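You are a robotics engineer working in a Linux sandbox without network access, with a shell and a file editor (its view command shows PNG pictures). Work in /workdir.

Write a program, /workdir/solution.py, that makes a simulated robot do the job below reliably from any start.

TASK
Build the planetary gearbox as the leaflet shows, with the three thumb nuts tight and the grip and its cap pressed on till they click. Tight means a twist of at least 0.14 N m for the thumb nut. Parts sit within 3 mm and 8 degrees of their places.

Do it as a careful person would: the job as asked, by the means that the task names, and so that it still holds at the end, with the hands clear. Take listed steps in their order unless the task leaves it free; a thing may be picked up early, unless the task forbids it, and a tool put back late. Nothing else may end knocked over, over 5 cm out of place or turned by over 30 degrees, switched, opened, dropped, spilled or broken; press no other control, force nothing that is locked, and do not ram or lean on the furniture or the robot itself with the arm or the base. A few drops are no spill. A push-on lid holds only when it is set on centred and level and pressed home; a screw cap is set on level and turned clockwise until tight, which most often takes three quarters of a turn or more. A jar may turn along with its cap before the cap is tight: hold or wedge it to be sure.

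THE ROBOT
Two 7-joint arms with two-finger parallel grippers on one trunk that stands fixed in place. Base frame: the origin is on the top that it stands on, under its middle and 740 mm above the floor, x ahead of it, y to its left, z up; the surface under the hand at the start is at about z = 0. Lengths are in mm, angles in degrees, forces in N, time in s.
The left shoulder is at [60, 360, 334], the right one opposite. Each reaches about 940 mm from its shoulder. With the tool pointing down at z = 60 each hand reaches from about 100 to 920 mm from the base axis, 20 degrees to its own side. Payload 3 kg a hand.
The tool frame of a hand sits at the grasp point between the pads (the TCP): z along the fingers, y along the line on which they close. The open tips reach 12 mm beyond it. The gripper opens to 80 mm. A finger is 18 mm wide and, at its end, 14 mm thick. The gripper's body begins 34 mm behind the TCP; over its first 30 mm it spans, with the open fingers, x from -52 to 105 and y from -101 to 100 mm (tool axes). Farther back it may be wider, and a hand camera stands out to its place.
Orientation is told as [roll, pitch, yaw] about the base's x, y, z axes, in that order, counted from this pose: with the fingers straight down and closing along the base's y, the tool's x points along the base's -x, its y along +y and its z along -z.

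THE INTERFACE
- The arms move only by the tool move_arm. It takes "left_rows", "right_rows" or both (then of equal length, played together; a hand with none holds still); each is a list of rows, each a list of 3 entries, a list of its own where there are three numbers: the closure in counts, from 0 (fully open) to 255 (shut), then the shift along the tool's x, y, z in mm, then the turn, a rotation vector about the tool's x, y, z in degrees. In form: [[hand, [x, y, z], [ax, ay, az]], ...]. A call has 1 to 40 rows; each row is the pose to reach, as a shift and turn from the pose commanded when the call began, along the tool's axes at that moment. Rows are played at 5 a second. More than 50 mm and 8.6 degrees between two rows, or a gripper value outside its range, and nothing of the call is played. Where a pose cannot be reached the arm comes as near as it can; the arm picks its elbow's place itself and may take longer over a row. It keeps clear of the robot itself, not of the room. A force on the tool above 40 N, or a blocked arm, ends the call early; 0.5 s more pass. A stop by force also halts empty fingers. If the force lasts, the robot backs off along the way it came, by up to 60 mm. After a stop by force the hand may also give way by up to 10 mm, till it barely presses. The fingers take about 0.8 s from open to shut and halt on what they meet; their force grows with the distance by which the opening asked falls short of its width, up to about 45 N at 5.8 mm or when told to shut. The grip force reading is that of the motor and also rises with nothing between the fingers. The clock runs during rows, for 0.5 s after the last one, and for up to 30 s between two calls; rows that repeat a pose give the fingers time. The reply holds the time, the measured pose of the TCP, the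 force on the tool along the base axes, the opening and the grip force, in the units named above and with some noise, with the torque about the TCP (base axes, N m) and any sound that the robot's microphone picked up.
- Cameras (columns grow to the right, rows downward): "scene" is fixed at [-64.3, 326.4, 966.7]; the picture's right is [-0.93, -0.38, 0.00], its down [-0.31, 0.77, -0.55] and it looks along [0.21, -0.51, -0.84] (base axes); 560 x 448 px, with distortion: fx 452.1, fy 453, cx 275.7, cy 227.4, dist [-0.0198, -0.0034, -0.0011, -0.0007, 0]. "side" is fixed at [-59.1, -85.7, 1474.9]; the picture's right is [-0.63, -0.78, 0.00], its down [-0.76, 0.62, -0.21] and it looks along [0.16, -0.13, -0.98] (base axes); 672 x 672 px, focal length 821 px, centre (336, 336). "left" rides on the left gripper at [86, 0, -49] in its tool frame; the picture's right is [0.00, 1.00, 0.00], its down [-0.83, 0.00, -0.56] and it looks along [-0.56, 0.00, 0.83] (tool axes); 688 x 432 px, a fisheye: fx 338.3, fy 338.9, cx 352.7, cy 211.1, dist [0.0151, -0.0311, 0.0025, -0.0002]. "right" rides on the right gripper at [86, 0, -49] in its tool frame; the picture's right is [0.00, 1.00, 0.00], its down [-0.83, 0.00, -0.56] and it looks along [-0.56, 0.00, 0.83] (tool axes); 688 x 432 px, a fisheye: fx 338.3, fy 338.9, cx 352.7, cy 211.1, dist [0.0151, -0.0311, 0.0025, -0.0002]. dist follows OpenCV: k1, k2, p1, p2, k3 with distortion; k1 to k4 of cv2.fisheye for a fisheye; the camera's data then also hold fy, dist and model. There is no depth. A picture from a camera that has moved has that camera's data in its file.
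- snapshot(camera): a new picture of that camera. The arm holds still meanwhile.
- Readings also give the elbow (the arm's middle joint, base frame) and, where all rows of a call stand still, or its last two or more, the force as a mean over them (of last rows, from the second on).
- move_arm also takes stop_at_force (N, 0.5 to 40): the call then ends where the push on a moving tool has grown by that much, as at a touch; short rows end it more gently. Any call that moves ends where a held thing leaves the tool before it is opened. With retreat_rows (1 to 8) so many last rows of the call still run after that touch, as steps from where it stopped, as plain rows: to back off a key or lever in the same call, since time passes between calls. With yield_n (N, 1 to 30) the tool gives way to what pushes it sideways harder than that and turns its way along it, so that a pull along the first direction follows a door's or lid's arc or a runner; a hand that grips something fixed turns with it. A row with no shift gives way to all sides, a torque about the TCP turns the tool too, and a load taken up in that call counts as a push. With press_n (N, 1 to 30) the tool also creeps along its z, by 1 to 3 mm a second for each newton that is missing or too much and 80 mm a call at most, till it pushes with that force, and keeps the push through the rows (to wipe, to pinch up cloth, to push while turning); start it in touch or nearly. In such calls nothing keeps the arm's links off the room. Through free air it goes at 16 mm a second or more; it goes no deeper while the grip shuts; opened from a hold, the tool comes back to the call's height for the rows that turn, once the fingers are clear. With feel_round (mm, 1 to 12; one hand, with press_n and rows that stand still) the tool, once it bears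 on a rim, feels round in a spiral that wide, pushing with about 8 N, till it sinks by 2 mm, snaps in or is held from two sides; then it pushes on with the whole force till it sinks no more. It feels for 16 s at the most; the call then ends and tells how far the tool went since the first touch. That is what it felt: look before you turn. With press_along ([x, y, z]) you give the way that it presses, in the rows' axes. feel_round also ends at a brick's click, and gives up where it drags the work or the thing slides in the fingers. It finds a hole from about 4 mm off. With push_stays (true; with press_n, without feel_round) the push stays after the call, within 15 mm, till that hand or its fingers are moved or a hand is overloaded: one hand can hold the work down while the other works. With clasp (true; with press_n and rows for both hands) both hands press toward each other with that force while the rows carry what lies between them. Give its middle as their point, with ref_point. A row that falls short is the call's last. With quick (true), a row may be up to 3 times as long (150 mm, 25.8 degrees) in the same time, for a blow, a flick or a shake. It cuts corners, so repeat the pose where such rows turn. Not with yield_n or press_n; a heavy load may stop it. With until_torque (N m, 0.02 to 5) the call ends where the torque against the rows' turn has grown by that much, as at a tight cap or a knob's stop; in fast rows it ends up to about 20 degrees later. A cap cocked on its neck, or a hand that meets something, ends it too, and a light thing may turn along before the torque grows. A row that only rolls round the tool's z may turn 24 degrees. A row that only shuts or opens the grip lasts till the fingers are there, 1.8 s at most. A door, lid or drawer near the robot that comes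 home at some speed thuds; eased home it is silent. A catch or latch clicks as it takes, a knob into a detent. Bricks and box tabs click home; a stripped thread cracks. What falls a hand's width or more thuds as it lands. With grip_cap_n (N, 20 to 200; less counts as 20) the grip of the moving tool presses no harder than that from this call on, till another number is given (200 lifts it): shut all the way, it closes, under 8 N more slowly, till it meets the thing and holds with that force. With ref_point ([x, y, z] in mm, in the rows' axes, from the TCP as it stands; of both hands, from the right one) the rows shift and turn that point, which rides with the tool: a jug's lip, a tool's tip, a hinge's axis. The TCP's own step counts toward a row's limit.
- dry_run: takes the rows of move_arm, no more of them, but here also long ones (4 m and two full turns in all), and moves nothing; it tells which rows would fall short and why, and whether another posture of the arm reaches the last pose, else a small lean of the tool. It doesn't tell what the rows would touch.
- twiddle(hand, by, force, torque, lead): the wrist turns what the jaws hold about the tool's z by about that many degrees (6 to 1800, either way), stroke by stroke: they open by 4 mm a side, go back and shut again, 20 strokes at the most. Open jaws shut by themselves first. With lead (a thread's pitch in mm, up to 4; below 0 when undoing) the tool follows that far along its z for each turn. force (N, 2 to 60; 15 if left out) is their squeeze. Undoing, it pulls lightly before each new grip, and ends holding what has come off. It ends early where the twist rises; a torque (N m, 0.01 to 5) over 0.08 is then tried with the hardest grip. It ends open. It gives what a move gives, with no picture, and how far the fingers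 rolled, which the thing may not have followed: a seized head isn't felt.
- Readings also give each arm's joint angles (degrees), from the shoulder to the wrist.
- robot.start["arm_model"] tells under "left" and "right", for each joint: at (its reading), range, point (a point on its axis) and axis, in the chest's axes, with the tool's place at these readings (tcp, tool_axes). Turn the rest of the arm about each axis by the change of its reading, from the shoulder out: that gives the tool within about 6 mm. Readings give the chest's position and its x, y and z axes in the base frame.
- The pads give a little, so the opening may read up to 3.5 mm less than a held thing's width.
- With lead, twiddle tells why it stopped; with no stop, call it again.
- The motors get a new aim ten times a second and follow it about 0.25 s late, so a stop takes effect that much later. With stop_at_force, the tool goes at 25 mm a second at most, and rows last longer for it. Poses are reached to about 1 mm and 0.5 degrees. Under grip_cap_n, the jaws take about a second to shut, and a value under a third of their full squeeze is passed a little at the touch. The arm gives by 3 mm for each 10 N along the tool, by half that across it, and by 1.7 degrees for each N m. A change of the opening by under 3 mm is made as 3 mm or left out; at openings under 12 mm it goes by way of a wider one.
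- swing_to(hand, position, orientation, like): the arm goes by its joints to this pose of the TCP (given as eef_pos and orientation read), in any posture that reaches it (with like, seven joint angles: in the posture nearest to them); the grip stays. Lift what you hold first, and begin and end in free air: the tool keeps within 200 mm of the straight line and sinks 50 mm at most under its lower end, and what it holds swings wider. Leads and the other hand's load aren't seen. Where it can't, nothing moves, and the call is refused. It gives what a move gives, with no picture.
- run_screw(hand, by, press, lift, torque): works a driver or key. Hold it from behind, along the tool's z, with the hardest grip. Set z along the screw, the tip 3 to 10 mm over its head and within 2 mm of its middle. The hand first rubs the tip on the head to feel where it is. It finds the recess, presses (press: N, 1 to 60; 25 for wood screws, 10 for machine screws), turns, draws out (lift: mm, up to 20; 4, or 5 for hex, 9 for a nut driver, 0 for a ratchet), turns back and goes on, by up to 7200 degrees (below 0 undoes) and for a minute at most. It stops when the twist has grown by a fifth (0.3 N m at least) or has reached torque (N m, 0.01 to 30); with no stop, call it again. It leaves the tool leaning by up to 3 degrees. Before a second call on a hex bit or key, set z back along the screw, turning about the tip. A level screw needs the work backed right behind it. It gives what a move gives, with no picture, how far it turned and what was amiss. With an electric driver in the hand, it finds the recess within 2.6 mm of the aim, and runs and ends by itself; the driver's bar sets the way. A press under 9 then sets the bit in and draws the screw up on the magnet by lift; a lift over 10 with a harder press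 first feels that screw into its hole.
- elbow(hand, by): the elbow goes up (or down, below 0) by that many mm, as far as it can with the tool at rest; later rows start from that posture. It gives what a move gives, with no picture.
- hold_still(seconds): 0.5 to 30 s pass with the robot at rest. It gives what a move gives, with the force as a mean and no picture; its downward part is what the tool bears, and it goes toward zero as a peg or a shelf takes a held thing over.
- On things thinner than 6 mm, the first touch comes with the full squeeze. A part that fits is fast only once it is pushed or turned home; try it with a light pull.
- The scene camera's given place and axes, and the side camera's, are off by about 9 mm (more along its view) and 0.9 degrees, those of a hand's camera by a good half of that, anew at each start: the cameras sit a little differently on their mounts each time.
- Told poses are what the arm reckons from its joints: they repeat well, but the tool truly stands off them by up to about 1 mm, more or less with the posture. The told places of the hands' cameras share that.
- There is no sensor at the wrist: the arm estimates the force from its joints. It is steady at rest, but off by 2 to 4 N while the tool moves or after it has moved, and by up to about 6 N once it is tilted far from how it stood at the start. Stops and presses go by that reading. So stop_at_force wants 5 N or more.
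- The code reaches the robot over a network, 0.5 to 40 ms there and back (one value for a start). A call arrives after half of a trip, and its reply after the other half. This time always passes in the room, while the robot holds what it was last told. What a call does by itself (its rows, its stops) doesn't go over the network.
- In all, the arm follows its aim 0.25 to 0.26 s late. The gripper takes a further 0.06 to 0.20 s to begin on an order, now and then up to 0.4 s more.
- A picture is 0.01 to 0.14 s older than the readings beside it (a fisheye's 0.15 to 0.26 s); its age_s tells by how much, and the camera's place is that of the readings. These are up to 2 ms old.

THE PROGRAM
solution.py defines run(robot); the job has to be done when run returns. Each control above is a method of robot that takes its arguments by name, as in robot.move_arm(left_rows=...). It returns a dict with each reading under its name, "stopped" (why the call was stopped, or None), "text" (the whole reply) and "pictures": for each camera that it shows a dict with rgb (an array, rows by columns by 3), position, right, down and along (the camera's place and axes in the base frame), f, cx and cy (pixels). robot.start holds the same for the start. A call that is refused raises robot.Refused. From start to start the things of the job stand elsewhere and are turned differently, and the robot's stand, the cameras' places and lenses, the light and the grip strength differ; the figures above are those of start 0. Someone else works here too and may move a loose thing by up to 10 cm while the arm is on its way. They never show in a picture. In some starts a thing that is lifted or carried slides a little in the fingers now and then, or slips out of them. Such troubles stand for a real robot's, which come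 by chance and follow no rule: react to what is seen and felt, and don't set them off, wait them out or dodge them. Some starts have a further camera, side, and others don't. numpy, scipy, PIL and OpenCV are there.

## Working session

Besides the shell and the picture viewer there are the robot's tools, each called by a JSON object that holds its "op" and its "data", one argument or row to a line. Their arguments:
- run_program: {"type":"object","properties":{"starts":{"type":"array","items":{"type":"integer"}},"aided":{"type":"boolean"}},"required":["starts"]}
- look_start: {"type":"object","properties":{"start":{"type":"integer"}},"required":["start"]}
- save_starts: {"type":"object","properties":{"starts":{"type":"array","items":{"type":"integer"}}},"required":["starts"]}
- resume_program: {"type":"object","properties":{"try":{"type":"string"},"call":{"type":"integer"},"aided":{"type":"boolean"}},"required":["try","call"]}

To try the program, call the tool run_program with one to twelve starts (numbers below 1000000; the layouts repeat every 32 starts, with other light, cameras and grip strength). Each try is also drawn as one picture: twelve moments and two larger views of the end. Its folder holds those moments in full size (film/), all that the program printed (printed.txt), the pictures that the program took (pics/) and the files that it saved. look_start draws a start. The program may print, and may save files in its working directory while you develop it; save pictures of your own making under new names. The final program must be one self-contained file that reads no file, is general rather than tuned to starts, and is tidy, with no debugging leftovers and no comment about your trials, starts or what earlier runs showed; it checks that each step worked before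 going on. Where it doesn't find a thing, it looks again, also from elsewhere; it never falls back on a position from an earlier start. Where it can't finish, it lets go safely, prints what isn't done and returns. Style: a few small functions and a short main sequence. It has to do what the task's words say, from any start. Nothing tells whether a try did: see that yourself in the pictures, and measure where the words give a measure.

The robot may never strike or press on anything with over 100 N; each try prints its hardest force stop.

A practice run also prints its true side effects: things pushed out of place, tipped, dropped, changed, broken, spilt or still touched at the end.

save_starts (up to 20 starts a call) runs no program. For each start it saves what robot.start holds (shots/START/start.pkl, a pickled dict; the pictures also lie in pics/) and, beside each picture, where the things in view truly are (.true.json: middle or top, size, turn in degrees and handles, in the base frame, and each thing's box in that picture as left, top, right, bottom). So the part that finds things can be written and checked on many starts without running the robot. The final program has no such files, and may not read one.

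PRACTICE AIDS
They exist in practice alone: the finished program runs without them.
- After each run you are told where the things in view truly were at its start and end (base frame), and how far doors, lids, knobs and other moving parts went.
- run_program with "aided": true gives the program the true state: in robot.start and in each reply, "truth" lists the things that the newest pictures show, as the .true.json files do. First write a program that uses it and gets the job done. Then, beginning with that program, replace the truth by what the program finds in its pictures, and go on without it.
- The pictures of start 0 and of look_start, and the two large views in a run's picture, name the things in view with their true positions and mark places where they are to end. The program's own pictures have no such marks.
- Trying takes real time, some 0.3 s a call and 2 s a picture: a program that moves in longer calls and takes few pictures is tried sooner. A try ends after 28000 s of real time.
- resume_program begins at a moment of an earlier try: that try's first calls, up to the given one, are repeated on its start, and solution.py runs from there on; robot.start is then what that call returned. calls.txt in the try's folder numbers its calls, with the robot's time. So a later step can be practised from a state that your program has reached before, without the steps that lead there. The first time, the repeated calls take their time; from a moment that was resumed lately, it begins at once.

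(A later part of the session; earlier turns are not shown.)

View /tmp/a.png

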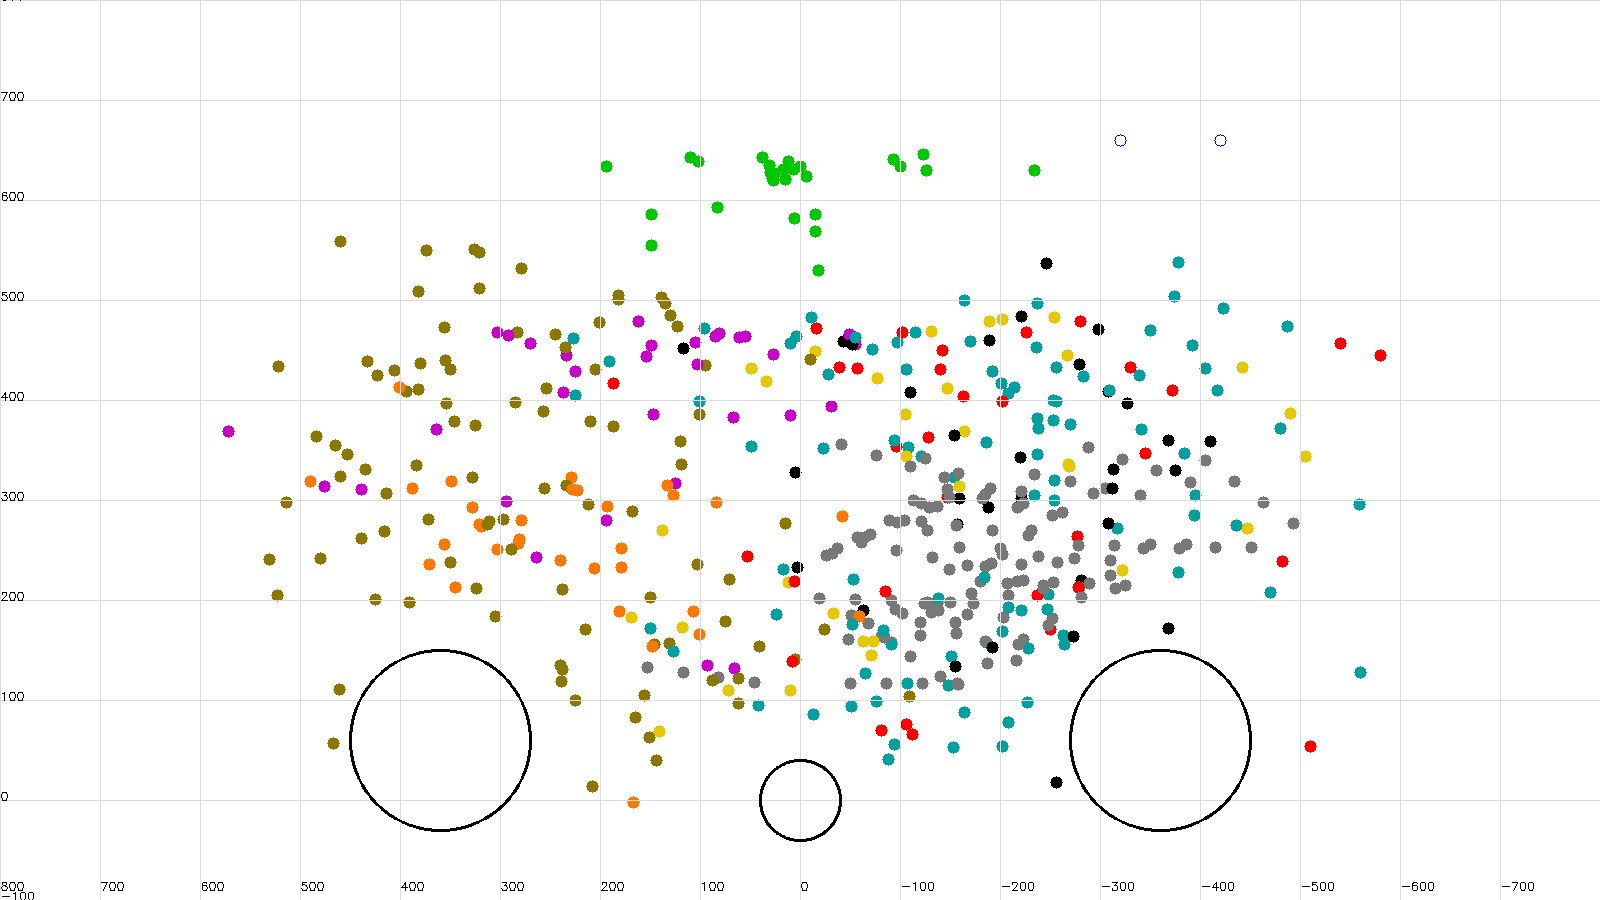

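```bash
mkdir -p /workdir/dev && cd /workdir/dev && cat > lib0.py <<'E'
import numpy as np, cv2, pickle, time
from scipy.spatial.transform import Rotation as Rot
R0=np.diag([-1.,1,-1])
def rot(rpy): return Rot.from_euler('xyz',rpy,degrees=True).as_matrix()@R0
class Arm:
    def __init__(s,robot,name):
        s.r=robot; s.n=name; s.last=robot.start
        s.p=np.array(robot.start[name+'_eef_pos'],float); s.R=rot(robot.start[name+'_orientation']); s.g=0
    def sync(s):
        s.p=np.array(s.last[s.n+'_eef_pos'],float); s.R=rot(s.last[s.n+'_orientation'])
    def rows(s,p,R,g,step=45,astep=8):
        d=s.R.T@(p-s.p); a=Rot.from_matrix(s.R.T@R).as_rotvec(degrees=True)
        n=int(max(1,np.ceil(np.linalg.norm(d)/step),np.ceil(np.linalg.norm(a)/astep)))
        return [[g,list(d*k/n),list(a*k/n)] for k in range(1,n+1)]
    def go(s,p=None,rpy=None,g=None,step=45,hold=1,R=None,**kw):
        p=s.p if p is None else np.array(p,float)
        if R is None: R=s.R if rpy is None else rot(rpy)
        if g is not None: s.g=g
        rows=s.rows(p,R,s.g,step); rows+= [rows[-1]]*hold
        s.last=s.r.move_arm(**{s.n+'_rows':rows},**kw)
        s.p,s.R=p,R
        if s.last['stopped']: print('STOP',s.last['stopped']); s.sync()
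        return s.last
    def show(s,tag=''):
        L=s.last;n=s.n
        print(tag,'cmd',np.round(s.p,1),'pos',L[n+'_eef_pos'],L[n+'_orientation'],'F',L[n+'_wrist_force'],'M',L[n+'_moment'],'w',L[n+'_grip_width'],L[n+'_grip_force'],'q',L[n+'_joint angles'])
E
cat > e1.py <<'E'
def run(robot):
    print([a for a in dir(robot) if not a.startswith('_')])
    L=Arm(robot,'left'); R=Arm(robot,'right')
    t=time.time()
    r=L.go([500,-3,330]); print(r['text']); print(r.keys(), list(r['pictures']), time.time()-t)
    # leaflet face: from (545,z0) to (737,265)
    n=np.array([-.81,0,.59])
    def look(A,target,dist,rpy):
        Rm=rot(rpy); along=Rm@np.array([-.5616,0,.8274]); cam=np.array(target)-along*dist
        p=cam-Rm@np.array([86,0,-49.])
        r=A.go(p,rpy); A.show()
        t=time.time()
        r=robot.snapshot(camera=A.n); print(r['text'] , time.time()-t)
    look(L,[641,-93,133],270,[0,-20,0])
    for y in (10,-93,-190):
      for h in (-60,50):
        look(L,[641+h*.59,y,133+h*.81],170,[0,-20,0])
    L.go([450,-100,330],[0,0,0])
    look(L,[350,-175,10],230,[0,34,0])
    look(L,[350,-175,10],170,[0,0,0])
    L.go([450,-100,230],[0,0,0])
    look(L,[466,-115,10],150,[0,0,0]) 
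    L.go([400,0,230],[0,0,0])
    look(L,[284,-42,10],200,[0,34,0])
    look(L,[464,55,10],160,[0,0,0])
    look(L,[211,238,10],160,[0,0,0]) if 0 else None
    look(R,[433,-442,20],150,[0,0,0])
    R.go([430,-500,200])
    look(R,[445,-580,20],150,[0,0,0])
    look(R,[330,-420,20],150,[0,0,0])
E
cat > mk.sh <<'E'
#!/bin/bash
cat "$@" > /workdir/solution.py
E
chmod +x mk.sh; ./mk.sh lib0.py e1.py
```

```text
(no output)
```

{"op": "run_program", "data": {
  "starts": [0],
  "aided": true
}}

```text
start 0: the program ran to its end; ended at 32 s after 35 calls; force stops 0; side effects: none; picture: runs/003_start0/film.png
truly, at the start (base frame, mm): skate bearing middle [340.0, -405.0, 19.0], turned -126.0 degrees; skate bearing middle [319.0, -434.0, 19.0], turned -126.0 degrees; skate bearing middle [298.0, -463.0, 19.0], turned -126.0 degrees; skate bearing middle [277.0, -493.0, 19.0], turned -126.0 degrees; sun gear middle [433.0, -442.0, 23.0], turned -86.0 degrees; planet gear middle [158.0, -186.0, 12.0], turned -99.0 degrees; planet gear middle [128.0, -560.0, 12.0], turned 65.0 degrees; planet gear middle [468.0, -115.0, 12.0], turned -98.0 degrees; ring gear middle [284.0, -42.0, 8.0], turned -90.0 degrees; three-armed bridge middle [464.0, 55.0, 13.0], turned 149.0 degrees; thumb nut middle [211.0, 238.0, 7.0], turned -95.0 degrees; thumb nut middle [104.0, -109.0, 7.0], turned 113.0 degrees; thumb nut middle [141.0, 5.0, 7.0], turned 150.0 degrees; hand grip middle [445.0, -580.0, 18.0], turned -3.0 degrees; centre cap middle [484.0, -221.0, 8.0], turned -61.0 degrees; gearbox leaflet middle [641.0, -93.0, 133.0], turned -91.0 degrees
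truly, at the end (base frame, mm): skate bearing middle [340.0, -405.0, 19.0], turned -126.0 degrees; skate bearing middle [319.0, -434.0, 19.0], turned -126.0 degrees; skate bearing middle [298.0, -463.0, 19.0], turned -126.0 degrees; skate bearing middle [277.0, -493.0, 19.0], turned -126.0 degrees; sun gear middle [433.0, -442.0, 23.0], turned -86.0 degrees; planet gear middle [158.0, -186.0, 12.0], turned -99.0 degrees; planet gear middle [128.0, -560.0, 12.0], turned 65.0 degrees; planet gear middle [468.0, -115.0, 12.0], turned -98.0 degrees; ring gear middle [284.0, -42.0, 8.0], turned -90.0 degrees; three-armed bridge middle [464.0, 55.0, 13.0], turned 149.0 degrees; thumb nut middle [211.0, 238.0, 7.0], turned -95.0 degrees; thumb nut middle [104.0, -109.0, 7.0], turned 113.0 degrees; thumb nut middle [141.0, 5.0, 7.0], turned 150.0 degrees; hand grip middle [445.0, -580.0, 18.0], turned -3.0 degrees; centre cap middle [484.0, -221.0, 8.0], turned -61.0 degrees; bearing holder middle [308.0, -449.0, 10.0], turned -126.0 degrees
  256.4] pos [630.2, 10.2, 256.8] [0.2, -20.0, -0.1] F [1.1, 3.4, -2.1] M [-0.32, 0.05, -0.19] w 79.9 0.1 q [28.8, 18.3, 4.4, 110.7, -21.0, 36.0, 48.1]
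taken 1.1134564876556396
 cmd [565.4 -93.  167.3] pos [565.2, -93.1, 167.3] [0.3, -20.1, -0.2] F [-0.3, 0.6, 0.4] M [-0.02, 0.04, -0.06] w 79.9 0.0 q [40.3, 28.6, 3.1, 108.0, -29.4, 32.0, 66.3]
taken 0.920194149017334
 cmd [630.3 -93.  256.4] pos [630.1, -93.0, 256.1] [0.3, -20.0, -0.1] F [0.5, 3.3, -0.5] M [-0.32, -0.09, 0.0] w 79.9 0.0 q [35.8, 28.7, 5.5, 94.2, -22.7, 44.1, 54.8]
taken 0.9232392311096191
 cmd [ 565.4 -190.   167.3] pos [564.8, -190.4, 167.1] [0.2, -20.1, -0.1] F [-1.0, 2.9, -0.6] M [-0.27, -0.16, -0.02] w 79.9 0.1 q [46.2, 39.9, 4.3, 88.4, -27.5, 41.7, 68.1]
taken 0.8265776634216309
 cmd [ 630.3 -190.   256.4] pos [630.1, -189.6, 256.8] [0.2, -20.0, -0.1] F [-1.2, 2.8, -1.9] M [-0.39, -0.26, -0.1] w 79.9 0.0 q [42.6, 42.4, 5.8, 71.2, -22.7, 54.7, 57.7]
taken 1.1380033493041992
 cmd [ 393.2 -175.   151.3] pos [393.0, -175.5, 151.7] [0.0, 34.0, 0.1] F [1.3, -1.7, 1.1] M [0.25, 0.07, -0.31] w 79.9 0.0 q [35.3, 40.7, 19.5, 88.7, 14.5, 74.4, 46.2]
taken 0.8555963039398193
 cmd [ 340.5 -175.   101.7] pos [340.4, -174.7, 101.6] [-0.1, -0.1, -0.1] F [-0.8, 1.2, 1.0] M [-0.07, -0.14, -0.09] w 79.9 0.1 q [53.3, 29.0, 9.1, 115.5, -7.6, 35.9, 67.3]
taken 1.1105625629425049
 cmd [ 467.8 -115.    85.1] pos [468.0, -115.5, 85.2] [0.0, 0.0, -0.1] F [0.1, 1.1, 0.6] M [0.05, 0.08, 0.05] w 79.9 0.1 q [43.1, 33.8, 6.4, 109.9, -6.0, 36.7, 53.2]
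taken 0.9735219478607178
 cmd [327.3 -42.  121.3] pos [327.4, -42.6, 121.8] [0.2, 34.0, 0.3] F [1.0, -3.1, 0.1] M [0.38, 0.14, -0.3] w 79.9 0.0 q [36.4, 21.2, 12.3, 123.8, 23.5, 61.1, 32.9]
taken 1.1455004215240479
 cmd [460.1  55.   93.4] pos [459.6, 54.5, 93.6] [0.2, 0.1, 0.0] F [1.6, 1.2, -0.3] M [-0.06, 0.14, 0.05] w 79.9 0.0 q [37.8, 17.5, -0.4, 136.6, 0.0, 26.0, 37.4]
taken 0.8986508846282959
 cmd [ 434.8 -442.    95.1] pos [435.2, -441.5, 95.4] [0.0, 0.1, 0.1] F [1.8, 0.6, 2.1] M [-0.05, 0.1, -0.09] w 79.9 0.1 q [-29.2, 3.8, 16.1, 158.9, -3.6, 17.6, -9.7]
taken 0.9128725528717041
 cmd [ 446.8 -580.    95.1] pos [446.6, -579.7, 94.9] [0.1, 0.1, 0.0] F [2.7, 1.8, 1.3] M [-0.17, 0.38, -0.1] w 79.9 0.1 q [-36.5, 10.7, 6.3, 147.9, -3.1, 21.6, -27.4]
taken 1.0896759033203125
 cmd [ 331.8 -420.    95.1] pos [331.8, -420.0, 95.3] [0.0, 0.0, 0.0] F [2.4, 2.3, 0.6] M [-0.29, 0.38, -0.05] w 79.9 0.0 q [-64.2, -17.3, 68.8, 173.7, 52.6, 20.5, -47.2]
taken 0.8720529079437256
```

```bash
cd /workdir; ls runs/003_start0 runs/003_start0/pics runs/003_start0/film; head -c 2500 runs/003_start0/printed.txt; head -5 runs/003_start0/calls.txt
```

```text
runs/003_start0:
calls.txt
film
film.png
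pics
printed.txt
solution.py

runs/003_start0/film:
00_0s.png
01_6s.png
02_6s.png
03_11s.png
04_11s.png
05_17s.png
06_17s.png
07_24s.png
08_24s.png
09_30s.png
10_30s.png
11_32s.png

runs/003_start0/pics:
000_left.json
000_left.png
000_right.json
000_right.png
000_scene.json
000_scene.png
000_side.json
000_side.png
003_left.json
003_left.png
005_left.json
005_left.png
008_left.json
008_left.png
010_left.json
010_left.png
012_left.json
012_left.png
014_left.json
014_left.png
017_left.json
017_left.png
020_left.json
020_left.png
023_left.json
023_left.png
026_left.json
026_left.png
030_left.json
030_left.png
032_left.json
032_left.png
034_right.json
034_right.png
038_right.json
038_right.png
040_right.json
040_right.png
['Refused', 'start']
clock: 1.5
left_eef_pos: [500.0, -2.5, 329.7]
left_orientation: [0.1, -0.1, -0.1]
left_wrist_force: [0.5, 0.4, -1.0]
left_moment: [-0.12, -0.01, 0.05]
left_grip_width: 79.9
left_grip_force: 0.1
left_joint angles: [32.9, 4.0, 6.8, 113.9, -0.6, 62.1, 39.9]
left_elbow: [142.0, 296.0, 644.0]
right_eef_pos: [351.8, -535.5, 275.4]
right_orientation: [0.0, 0.0, 0.0]
right_wrist_force: [-0.2, 0.8, 0.2]
right_moment: [-0.1, 0.0, 0.01]
right_grip_width: 79.9
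right_grip_force: 0.1
right_joint angles: [-35.5, -33.6, 4.7, 159.7, 3.2, 53.9, -33.6]
right_elbow: [-23.0, -292.9, 643.1]
left joints allow a turn about the tool's z of: [250.0, -80.0]
chest position: [-0.1, 0.2, 334.0]
chest axes: [[1.0, 0.0, 0.0], [0.0, 1.0, 0.0], [0.0, 0.0, 1.0]]
dict_keys(['stopped', 'text', 'clock', 'left_eef_pos', 'left_orientation', 'left_wrist_force', 'left_moment', 'left_grip_width', 'left_grip_force', 'left_joint angles', 'left_elbow', 'right_eef_pos', 'right_orientation', 'right_wrist_force', 'right_moment', 'right_grip_width', 'right_grip_force', 'right_joint angles', 'right_elbow', "left joints allow a turn about the tool's z of", 'chest position', 'chest axes', 'truth', 'pictures']) [] 1.869577169418335
 cmd [519.7 -93.  274.4] pos [519.4, -93.0, 274.3] [0.3, -20.1, -0.2] F [-0.2, 3.2, -1.2] M [-0.3, -0.1, -0.13] w 79.9 0.0 q [40.5, 14.3, 6.9, 112.7, -24.9, 42.0, 63.9]
taken 1.153695821762085
 cmd [565.4  10.  167.3] pos [565.3, 10.4, 167.2] [0.2, -20.0, -0.1] F [-0.5, 3.3, -1.1] M [-0.37, -0.12, -0.07] w 79.9 0.0 q [33.7, 19.4, 1.0, 123.6, -30.7, 23.3, 61.4]
taken 1.0436985492706299
 cmd [630.3  10.  256.4] pos [630.2, 10.2, 256.8] [0.2, -20.0, -0.1] F [1.1, 3.4, -2.1] M [-0.32, 0.05, -0.19] w 79.9 0.1 q [28.8, 18.3, 4.4, 110.7, -21.0, 36.0, 48.1]
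taken 1.1134564876556396
 cmd [565.4 -93.  167.3] pos [565.2, -93.1, 167.3] [0.3, -20.1, -0.2] F [-0.3, 0.6, 0.4] M [-0.02, 0.04, -0.06] w 79.9 0.0 q [40.3, 28.6, 3.1, 108.0, -29.4, 32.0, 66.3]
taken 0.920194149017334
 cmd [630.3 -93.  256.4] pos [630.1, -93.0, 256.1] [0.3, -20.0, -0.1] F [0.5, 3.3, -0.5] M [-0.32, -0.09, 0.0] w 79.9 0.0 q [35.8, 28.7, 5.5, 94.2, -22.7, 44.1, 54.8]
taken 0.9232392311096191
 cmd [ 565.4 -190.   167.3] pos [564.8, -190.4, 167.1] [0.2, -20.1, -0.1] F [-1.0, 2.9, -0.6] M [-0.27, -0.16, -0.02] w 79.9 0.1 q [46.2, 39.9, 4.3, 88.4, -27.5, 41.7, 68.1]
taken 0.8265776634216309
 cmd [ 630.3 -190.   256.4] pos [630.1, -189.6, 256.8] [0.2, -20.0, -0.1] F [-1.2, 2.8, -1.9] M [-0.39, -0.26, -0.1]1 1.5 s move_arm
2 2.8 s move_arm
3 2.8 s snapshot
4 4.4 s move_arm
5 4.4 s snapshot
```

```bash
cd /workdir/dev; cat > mont.py <<'E'
import sys,cv2,numpy as np
# usage: mont.py out cols scale [rot] files...
def mont(out,cols,scale,files,rot=False,crop=None):
    ims=[]
    for f in files:
        im=cv2.imread(f) if isinstance(f,str) else f
        if crop: im=im[crop[1]:crop[3],crop[0]:crop[2]]
        if rot: im=im[::-1,::-1]
        im=cv2.resize(im,None,fx=scale,fy=scale,interpolation=cv2.INTER_CUBIC if scale>1 else cv2.INTER_AREA)
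        if isinstance(f,str): cv2.putText(im,f.split('/')[-1][:-4],(4,14),0,.5,(255,255,0),1)
        ims.append(im)
    h=max(i.shape[0] for i in ims);w=max(i.shape[1] for i in ims)
    R=-(-len(ims)//cols);W=np.zeros((R*h,cols*w,3),np.uint8)
    for k,i in enumerate(ims): W[(k//cols)*h:(k//cols)*h+i.shape[0],(k%cols)*w:(k%cols)*w+i.shape[1]]=i
    cv2.imwrite(out,W)
if __name__=='__main__':
    a=sys.argv[1:];out,cols,scale=a[0],int(a[1]),float(a[2]);a=a[3:];rot=False;crop=None
    if a[0]=='rot':rot=True;a=a[1:]
    if a[0].startswith('crop='):crop=[int(v) for v in a[0][5:].split(',')];a=a[1:]
    mont(out,cols,scale,a,rot,crop)
E
P=../runs/003_start0/pics; python3 mont.py /tmp/a.png 2 1.4 rot $P/010_left.png $P/017_left.png $P/005_left.png $P/014_left.png
```

```text
(no output)
```

View /tmp/a.png

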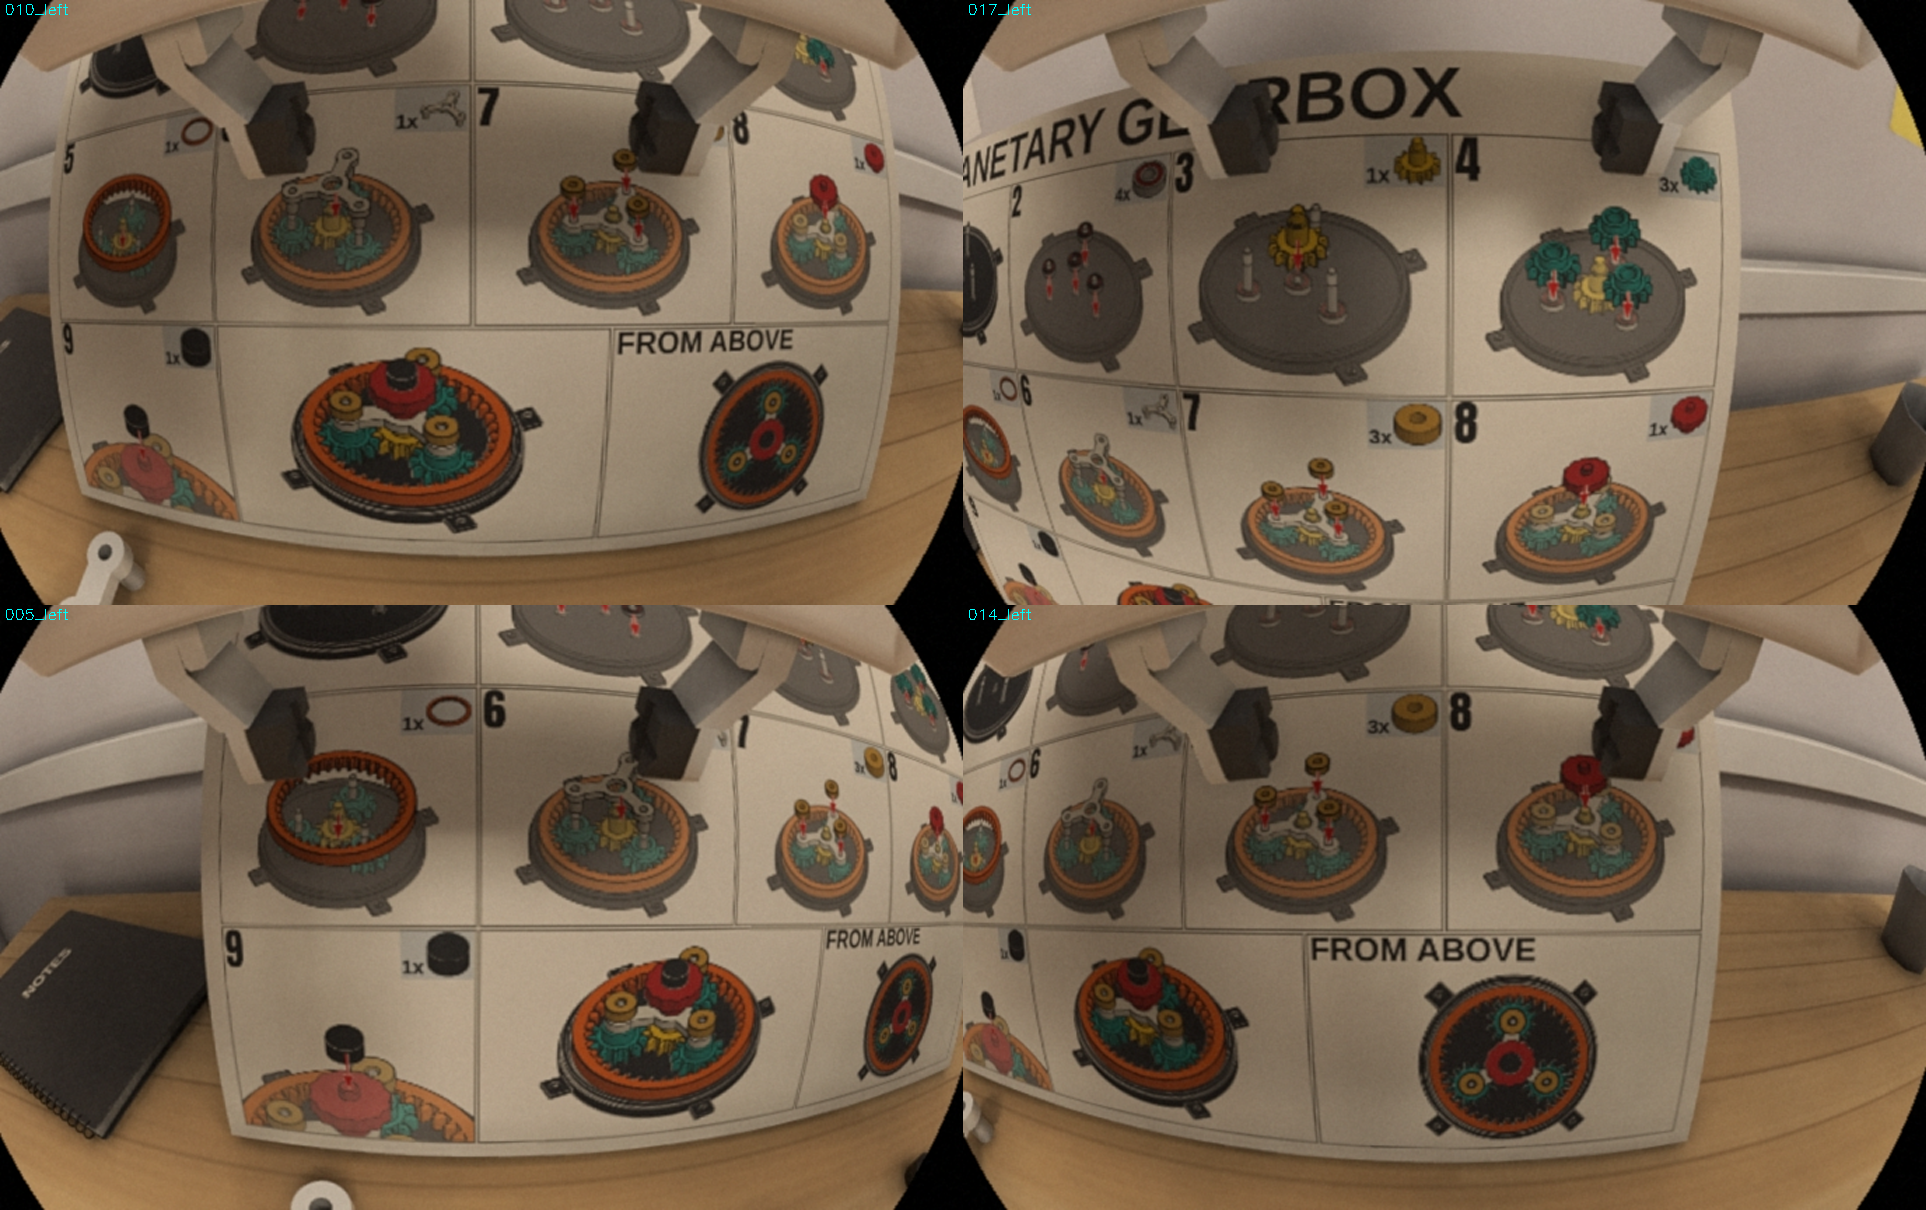

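```bash
cd /workdir/dev; P=../runs/003_start0/pics; python3 mont.py /tmp/a.png 2 1.4 rot $P/020_left.png $P/023_left.png $P/026_left.png $P/030_left.png;  python3 mont.py /tmp/b.png 2 1.4 rot $P/032_left.png $P/034_right.png $P/038_right.png $P/040_right.png
```

```text
(no output)
```

View /tmp/a.png

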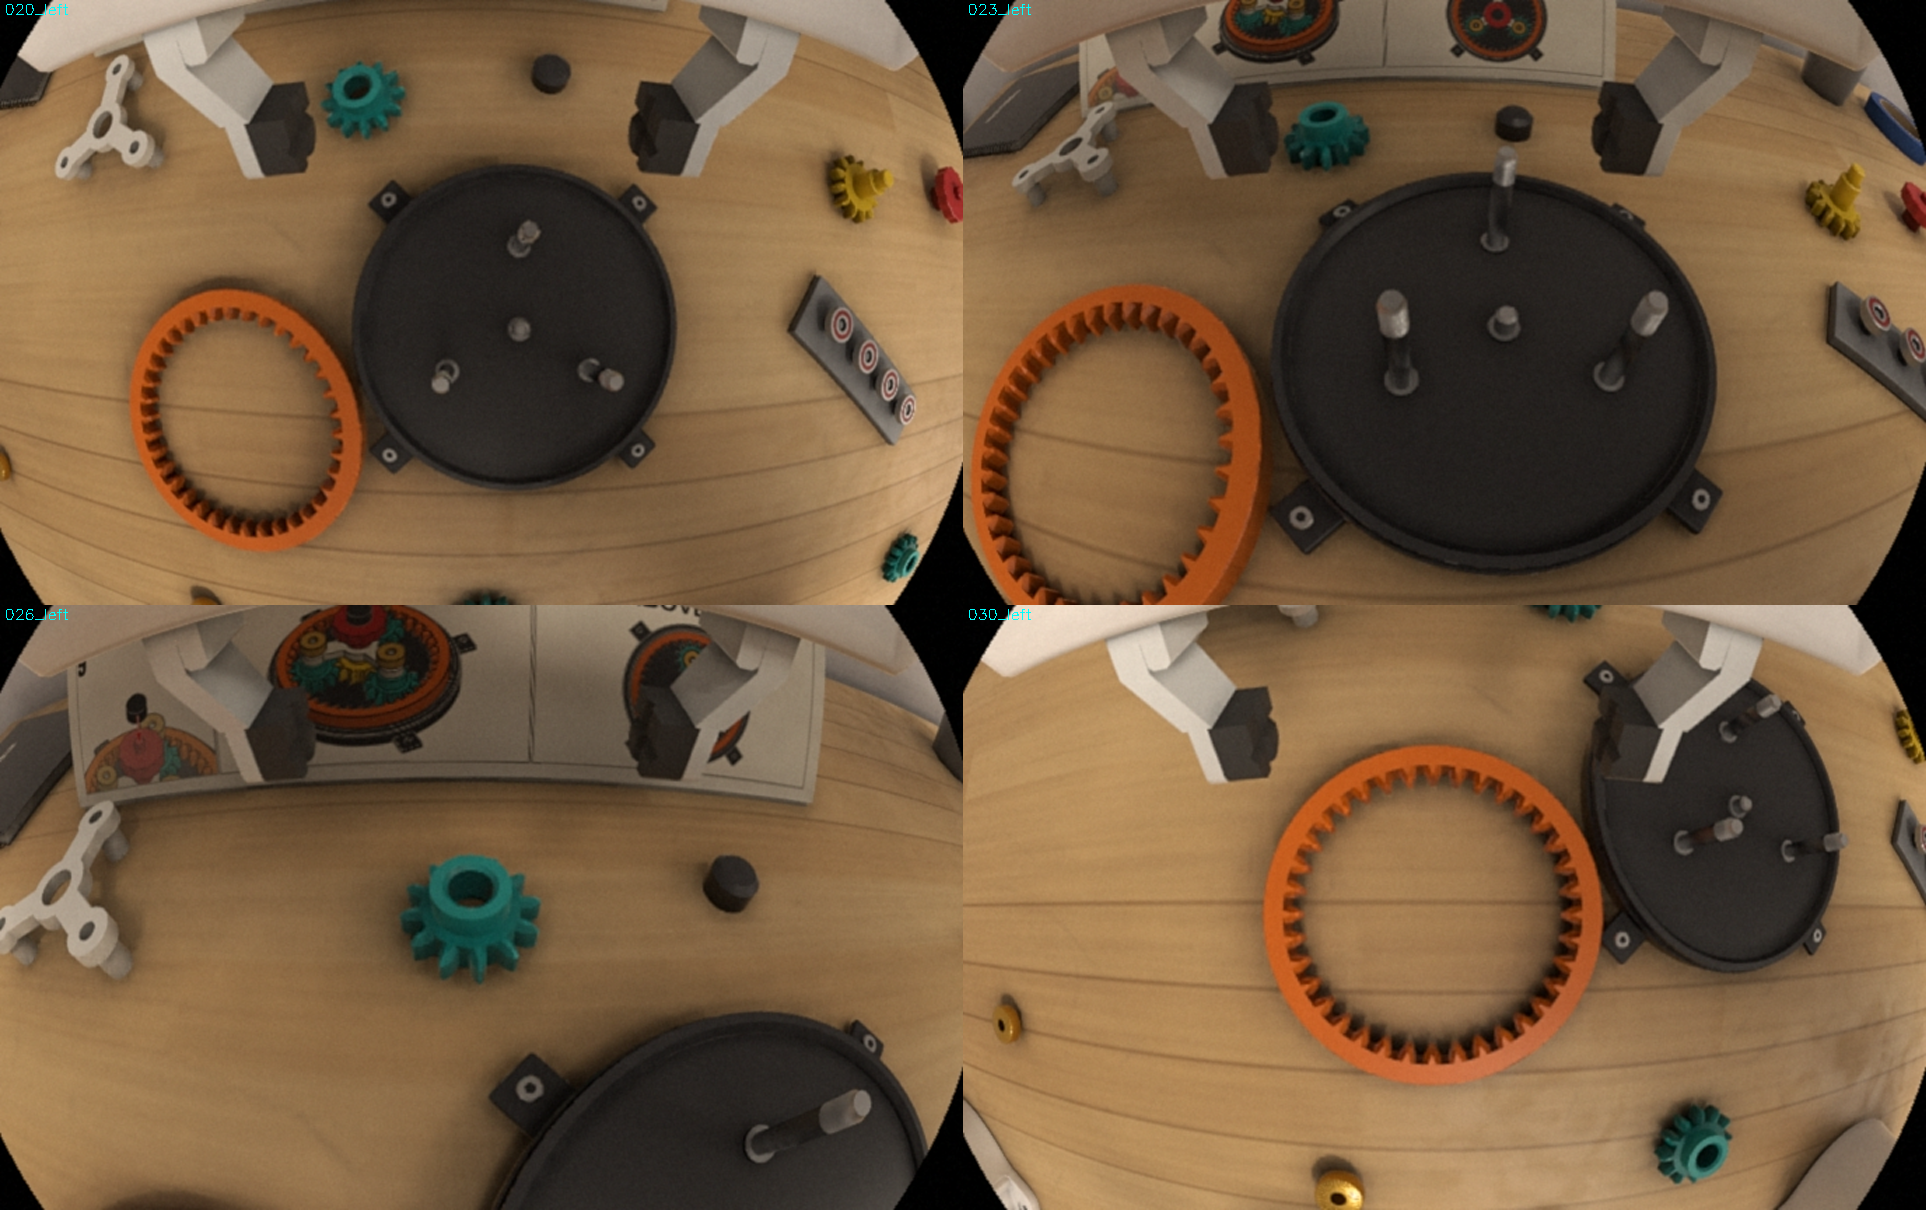

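View /tmp/b.png

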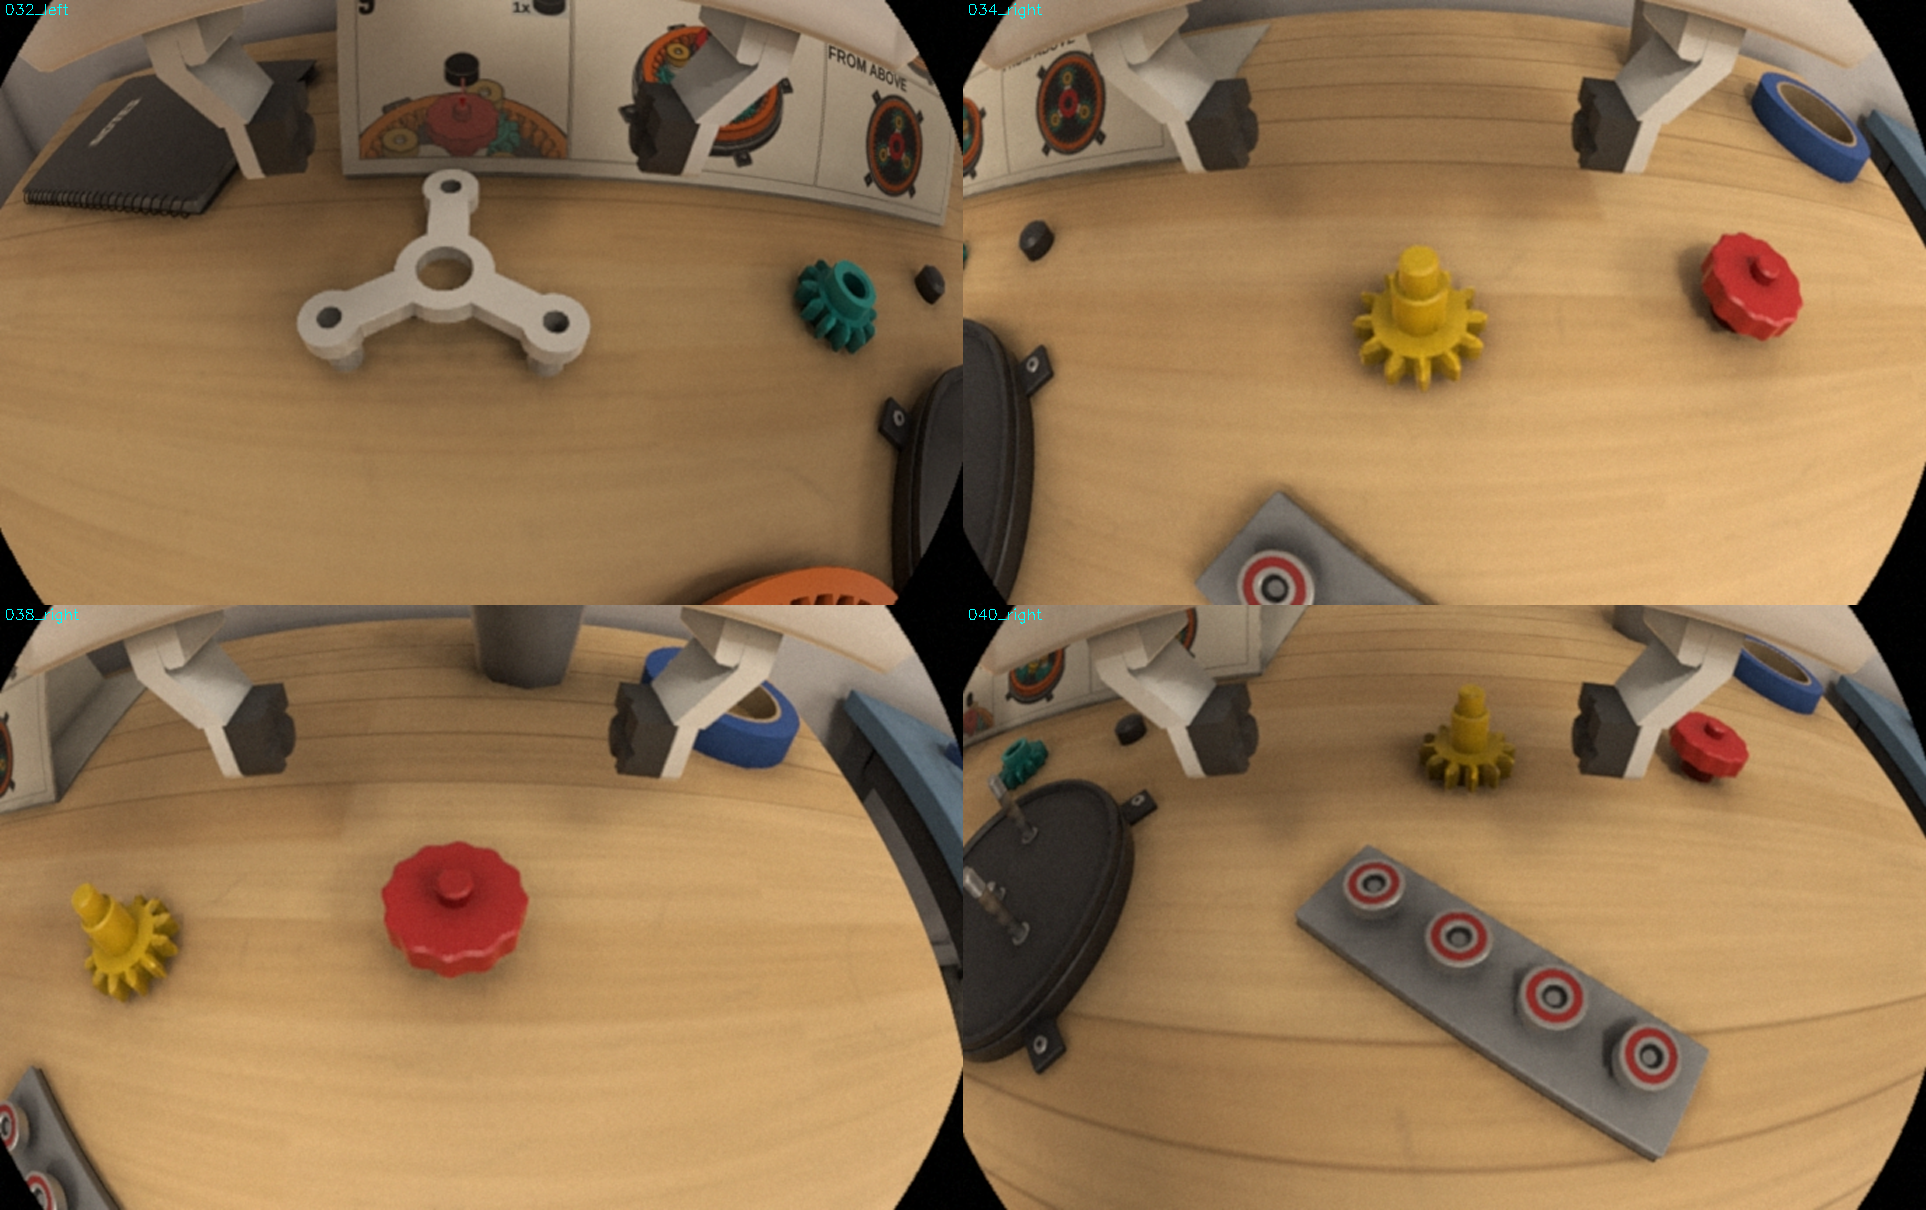

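```bash
cd /workdir; python3 - <<'E'
import json,pickle,glob,numpy as np
for s in range(32):
    st=pickle.load(open(f'shots/{s}/start.pkl','rb'))
    m=st['arm_model'];p=st['pictures']
    allt={}
    for f in sorted(glob.glob(f'shots/{s}/pics/*.true.json')):
        for x in json.load(open(f))['things']:
            allt[(x['name'],tuple(x['centre']))]=x
    near=[]
    for (n,c),x in allt.items():
        d=[np.hypot(c[0]-m[a]['point'][0][0],c[1]-m[a]['point'][0][1]) for a in('left','right')]
        if min(d)<200 or np.hypot(*c[:2])<140: near.append((n.split()[-1] if 'gear' not in n else n.split()[0],int(c[0]),int(c[1]),int(min(d))))
    print(s,m['left']['point'][0][:2],m['right']['point'][0][:2],p['scene']['position'],p['scene']['rgb'].shape[:2],p['left']['rgb'].shape[:2],p['left']['f'],p['right']['f'],p['left'].get('model'),near)
E
```

```text
0 [60.0, 360.0] [60.0, -360.0] [-64.3 326.4 966.7] (448, 560) (432, 688) 338.3 338.3 fisheye [('planet', 158, -186, 199), ('nut', 211, 238, 194)]
1 [60.0, 360.0] [60.0, -360.0] [ 228.9 -775.8  670.9] (448, 560) (432, 688) 338.3 338.3 fisheye [('cap', 220, -281, 178)]
2 [60.0, 360.0] [60.0, -360.0] [318.1 709.7 808.8] (448, 560) (432, 688) 338.3 338.3 fisheye [('ring', 251, 303, 199)]
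3 [60.0, 360.0] [60.0, -360.0] [  99.7   20.4 1069.9] (448, 560) (432, 688) 338.3 338.3 fisheye [('planet', 206, -248, 184), ('nut', 14, 208, 158)]
4 [60.0, 360.0] [60.0, -360.0] [-254.7 -338.4  818.9] (448, 560) (432, 688) 338.3 338.3 fisheye [('bearing', 118, 46, 319), ('planet', 169, -202, 191), ('nut', 238, 350, 178)]
5 [60.0, 360.0] [60.0, -360.0] [562.1 618.5 878.2] (448, 560) (432, 688) 338.3 338.3 fisheye [('sun', 110, 10, 353), ('planet', 156, -264, 135), ('planet', 56, -94, 266)]
6 [60.0, 360.0] [60.0, -360.0] [ 201.7 -730.1  799.4] (448, 560) (432, 688) 338.3 338.3 fisheye [('bearing', 215, -243, 194), ('bearing', 213, -279, 173), ('bearing', 212, -315, 158), ('nut', 201, 425, 155), ('grip', 66, -112, 248)]
7 [60.0, 360.0] [60.0, -360.0] [ 81.  690.5 876.9] (448, 560) (432, 688) 338.3 338.3 fisheye [('ring', 213, 345, 153), ('nut', 57, 467, 107)]
8 [60.0, 360.0] [60.0, -360.0] [ 590.1 -940.2  854. ] (448, 560) (432, 688) 338.3 338.3 fisheye [('ring', 256, 356, 196), ('grip', 205, -237, 190)]
9 [60.0, 360.0] [60.0, -360.0] [ 354.7 -692.4  685.1] (448, 560) (432, 688) 338.3 338.3 fisheye [('bearing', 140, -216, 164)]
10 [60.0, 360.0] [60.0, -360.0] [564.2 702.7 819.3] (448, 560) (432, 688) 338.3 338.3 fisheye [('grip', 213, -278, 173)]
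11 [60.0, 360.0] [60.0, -360.0] [115.1 710.  767.2] (448, 560) (432, 688) 338.3 338.3 fisheye [('bearing', 240, -310, 186), ('planet', 88, -164, 197)]
12 [60.0, 360.0] [60.0, -360.0] [-95.8   7.5 878.3] (448, 560) (432, 688) 338.3 338.3 fisheye [('bearing', 117, -50, 315), ('planet', 165, -263, 142)]
13 [60.0, 360.0] [60.0, -360.0] [  78.2 -845.1  786.5] (448, 560) (432, 688) 338.3 338.3 fisheye [('bearing', 256, -350, 196), ('bearing', 256, -386, 197), ('planet', 208, -470, 184), ('nut', 135, 240, 141), ('nut', 97, 62, 300), ('cap', 153, -192, 192)]
14 [60.0, 360.0] [60.0, -360.0] [-96.2  13.6 878.8] (448, 560) (432, 688) 338.3 338.3 fisheye [('sun', 110, 72, 292), ('planet', 78, -208, 153), ('nut', 198, 391, 141), ('nut', 83, 165, 196), ('nut', 171, 215, 182)]
15 [60.0, 360.0] [60.0, -360.0] [ 551.3 -638.7  632.5] (448, 560) (432, 688) 338.3 338.3 fisheye [('bearing', 183, -203, 199), ('planet', 54, -202, 158), ('nut', 100, 225, 140), ('grip', 76, -106, 254), ('cap', 164, -273, 135)]
16 [60.0, 360.0] [60.0, -360.0] [ 650.3 -724.5  957.9] (448, 560) (432, 688) 338.3 338.3 fisheye [('bearing', 252, -343, 192), ('bearing', 252, -379, 192), ('grip', 54, -510, 150), ('cap', 172, -368, 112)]
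17 [60.0, 360.0] [60.0, -360.0] [ 262.3 -713.   671.2] (448, 560) (432, 688) 338.3 338.3 fisheye [('planet', 41, -88, 272), ('grip', 171, -250, 156)]
18 [60.0, 360.0] [60.0, -360.0] [ 133.9 -607.3  820.4] (448, 560) (432, 688) 338.3 338.3 fisheye [('planet', 228, -378, 168), ('grip', 139, 8, 360)]
19 [60.0, 360.0] [60.0, -360.0] [577.8 646.8 678. ] (448, 560) (432, 688) 338.3 338.3 fisheye [('bearing', 161, -223, 170), ('bearing', 182, -252, 162), ('bearing', 203, -281, 163), ('bearing', 225, -310, 172), ('nut', 184, 305, 135)]
20 [60.0, 360.0] [60.0, -360.0] [106.5 685.7 818.3] (448, 560) (432, 688) 338.3 338.3 fisheye [('planet', 152, -228, 160)]
21 [60.0, 360.0] [60.0, -360.0] [ 478.8 -665.1  687.4] (448, 560) (432, 688) 338.3 338.3 fisheye [('planet', 95, 42, 319), ('planet', 190, -221, 190), ('nut', 111, 461, 113)]
22 [60.0, 360.0] [60.0, -360.0] [  21.4 -695.7  824.7] (448, 560) (432, 688) 338.3 338.3 fisheye [('nut', 122, 62, 304)]
23 [60.0, 360.0] [60.0, -360.0] [ 316.8 -737.7  689.7] (448, 560) (432, 688) 338.3 338.3 fisheye []
24 [60.0, 360.0] [60.0, -360.0] [ 395.9 -849.   685.4] (448, 560) (432, 688) 338.3 338.3 fisheye [('bearing', 137, -187, 189), ('bearing', 156, -218, 171), ('bearing', 175, -248, 160)]
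25 [60.0, 360.0] [60.0, -360.0] [ 168.4 -753.8  643.2] (448, 560) (432, 688) 338.3 338.3 fisheye [('nut', 212, 324, 156)]
26 [60.0, 360.0] [60.0, -360.0] [ 261.3 -635.2  744. ] (448, 560) (432, 688) 338.3 338.3 fisheye [('planet', 191, -247, 173), ('planet', 86, -13, 347), ('grip', 70, -81, 279)]
27 [60.0, 360.0] [60.0, -360.0] [388.2 765.4 848.7] (448, 560) (432, 688) 338.3 338.3 fisheye [('ring', 236, 371, 176)]
28 [60.0, 360.0] [60.0, -360.0] [459.7 655.8 816.9] (448, 560) (432, 688) 338.3 338.3 fisheye [('planet', 99, -76, 286)]
29 [60.0, 360.0] [60.0, -360.0] [ 317.4 -656.3  780.7] (448, 560) (432, 688) 338.3 338.3 fisheye [('planet', 98, -227, 138), ('planet', 94, -51, 310)]
30 [60.0, 360.0] [60.0, -360.0] [ 114.5 -787.1  823.7] (448, 560) (432, 688) 338.3 338.3 fisheye [('bearing', 212, -243, 191), ('sun', 230, -322, 174), ('nut', 131, 238, 141)]
31 [60.0, 360.0] [60.0, -360.0] [  272.5 -1071.7   908.4] (448, 560) (432, 688) 338.3 338.3 fisheye [('bearing', 218, -253, 190), ('bearing', 217, -289, 172), ('bearing', 215, -325, 158), ('nut', 119, 239, 134), ('cap', 18, -256, 112)]
```

```bash
cd /workdir/dev
python3 - <<'E'
import json,glob
for s in (23,):
    allt={}
    for f in sorted(glob.glob(f'/workdir/shots/{s}/pics/*.true.json')):
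        for x in json.load(open(f))['things']:
            allt[(x['name'],tuple(x['centre']))]=x['yaw']
    print(allt)
E
python3 mont.py /tmp/a.png 2 1.0 ../shots/23/pics/000_{side,scene,left,right}.png
```

```text
{('skate bearing', (231.0, -149.0, 19.0)): -87.0, ('skate bearing', (234.0, -185.0, 19.0)): -87.0, ('skate bearing', (236.0, -221.0, 19.0)): -87.0, ('skate bearing', (238.0, -257.0, 19.0)): -87.0, ('sun gear', (334.0, -269.0, 23.0)): 57.0, ('planet gear', (425.0, -339.0, 12.0)): -56.0, ('planet gear', (144.0, -151.0, 12.0)): -130.0, ('planet gear', (459.0, -170.0, 12.0)): 49.0, ('ring gear', (166.0, 101.0, 8.0)): 71.0, ('three-armed bridge', (371.0, 364.0, 13.0)): 26.0, ('thumb nut', (474.0, 123.0, 7.0)): -44.0, ('thumb nut', (389.0, 257.0, 7.0)): -110.0, ('thumb nut', (315.0, 234.0, 7.0)): 90.0, ('hand grip', (363.0, -128.0, 18.0)): -161.0, ('centre cap', (293.0, -188.0, 8.0)): -140.0, ('gearbox leaflet', (624.0, -6.0, 133.0)): -89.0}
```

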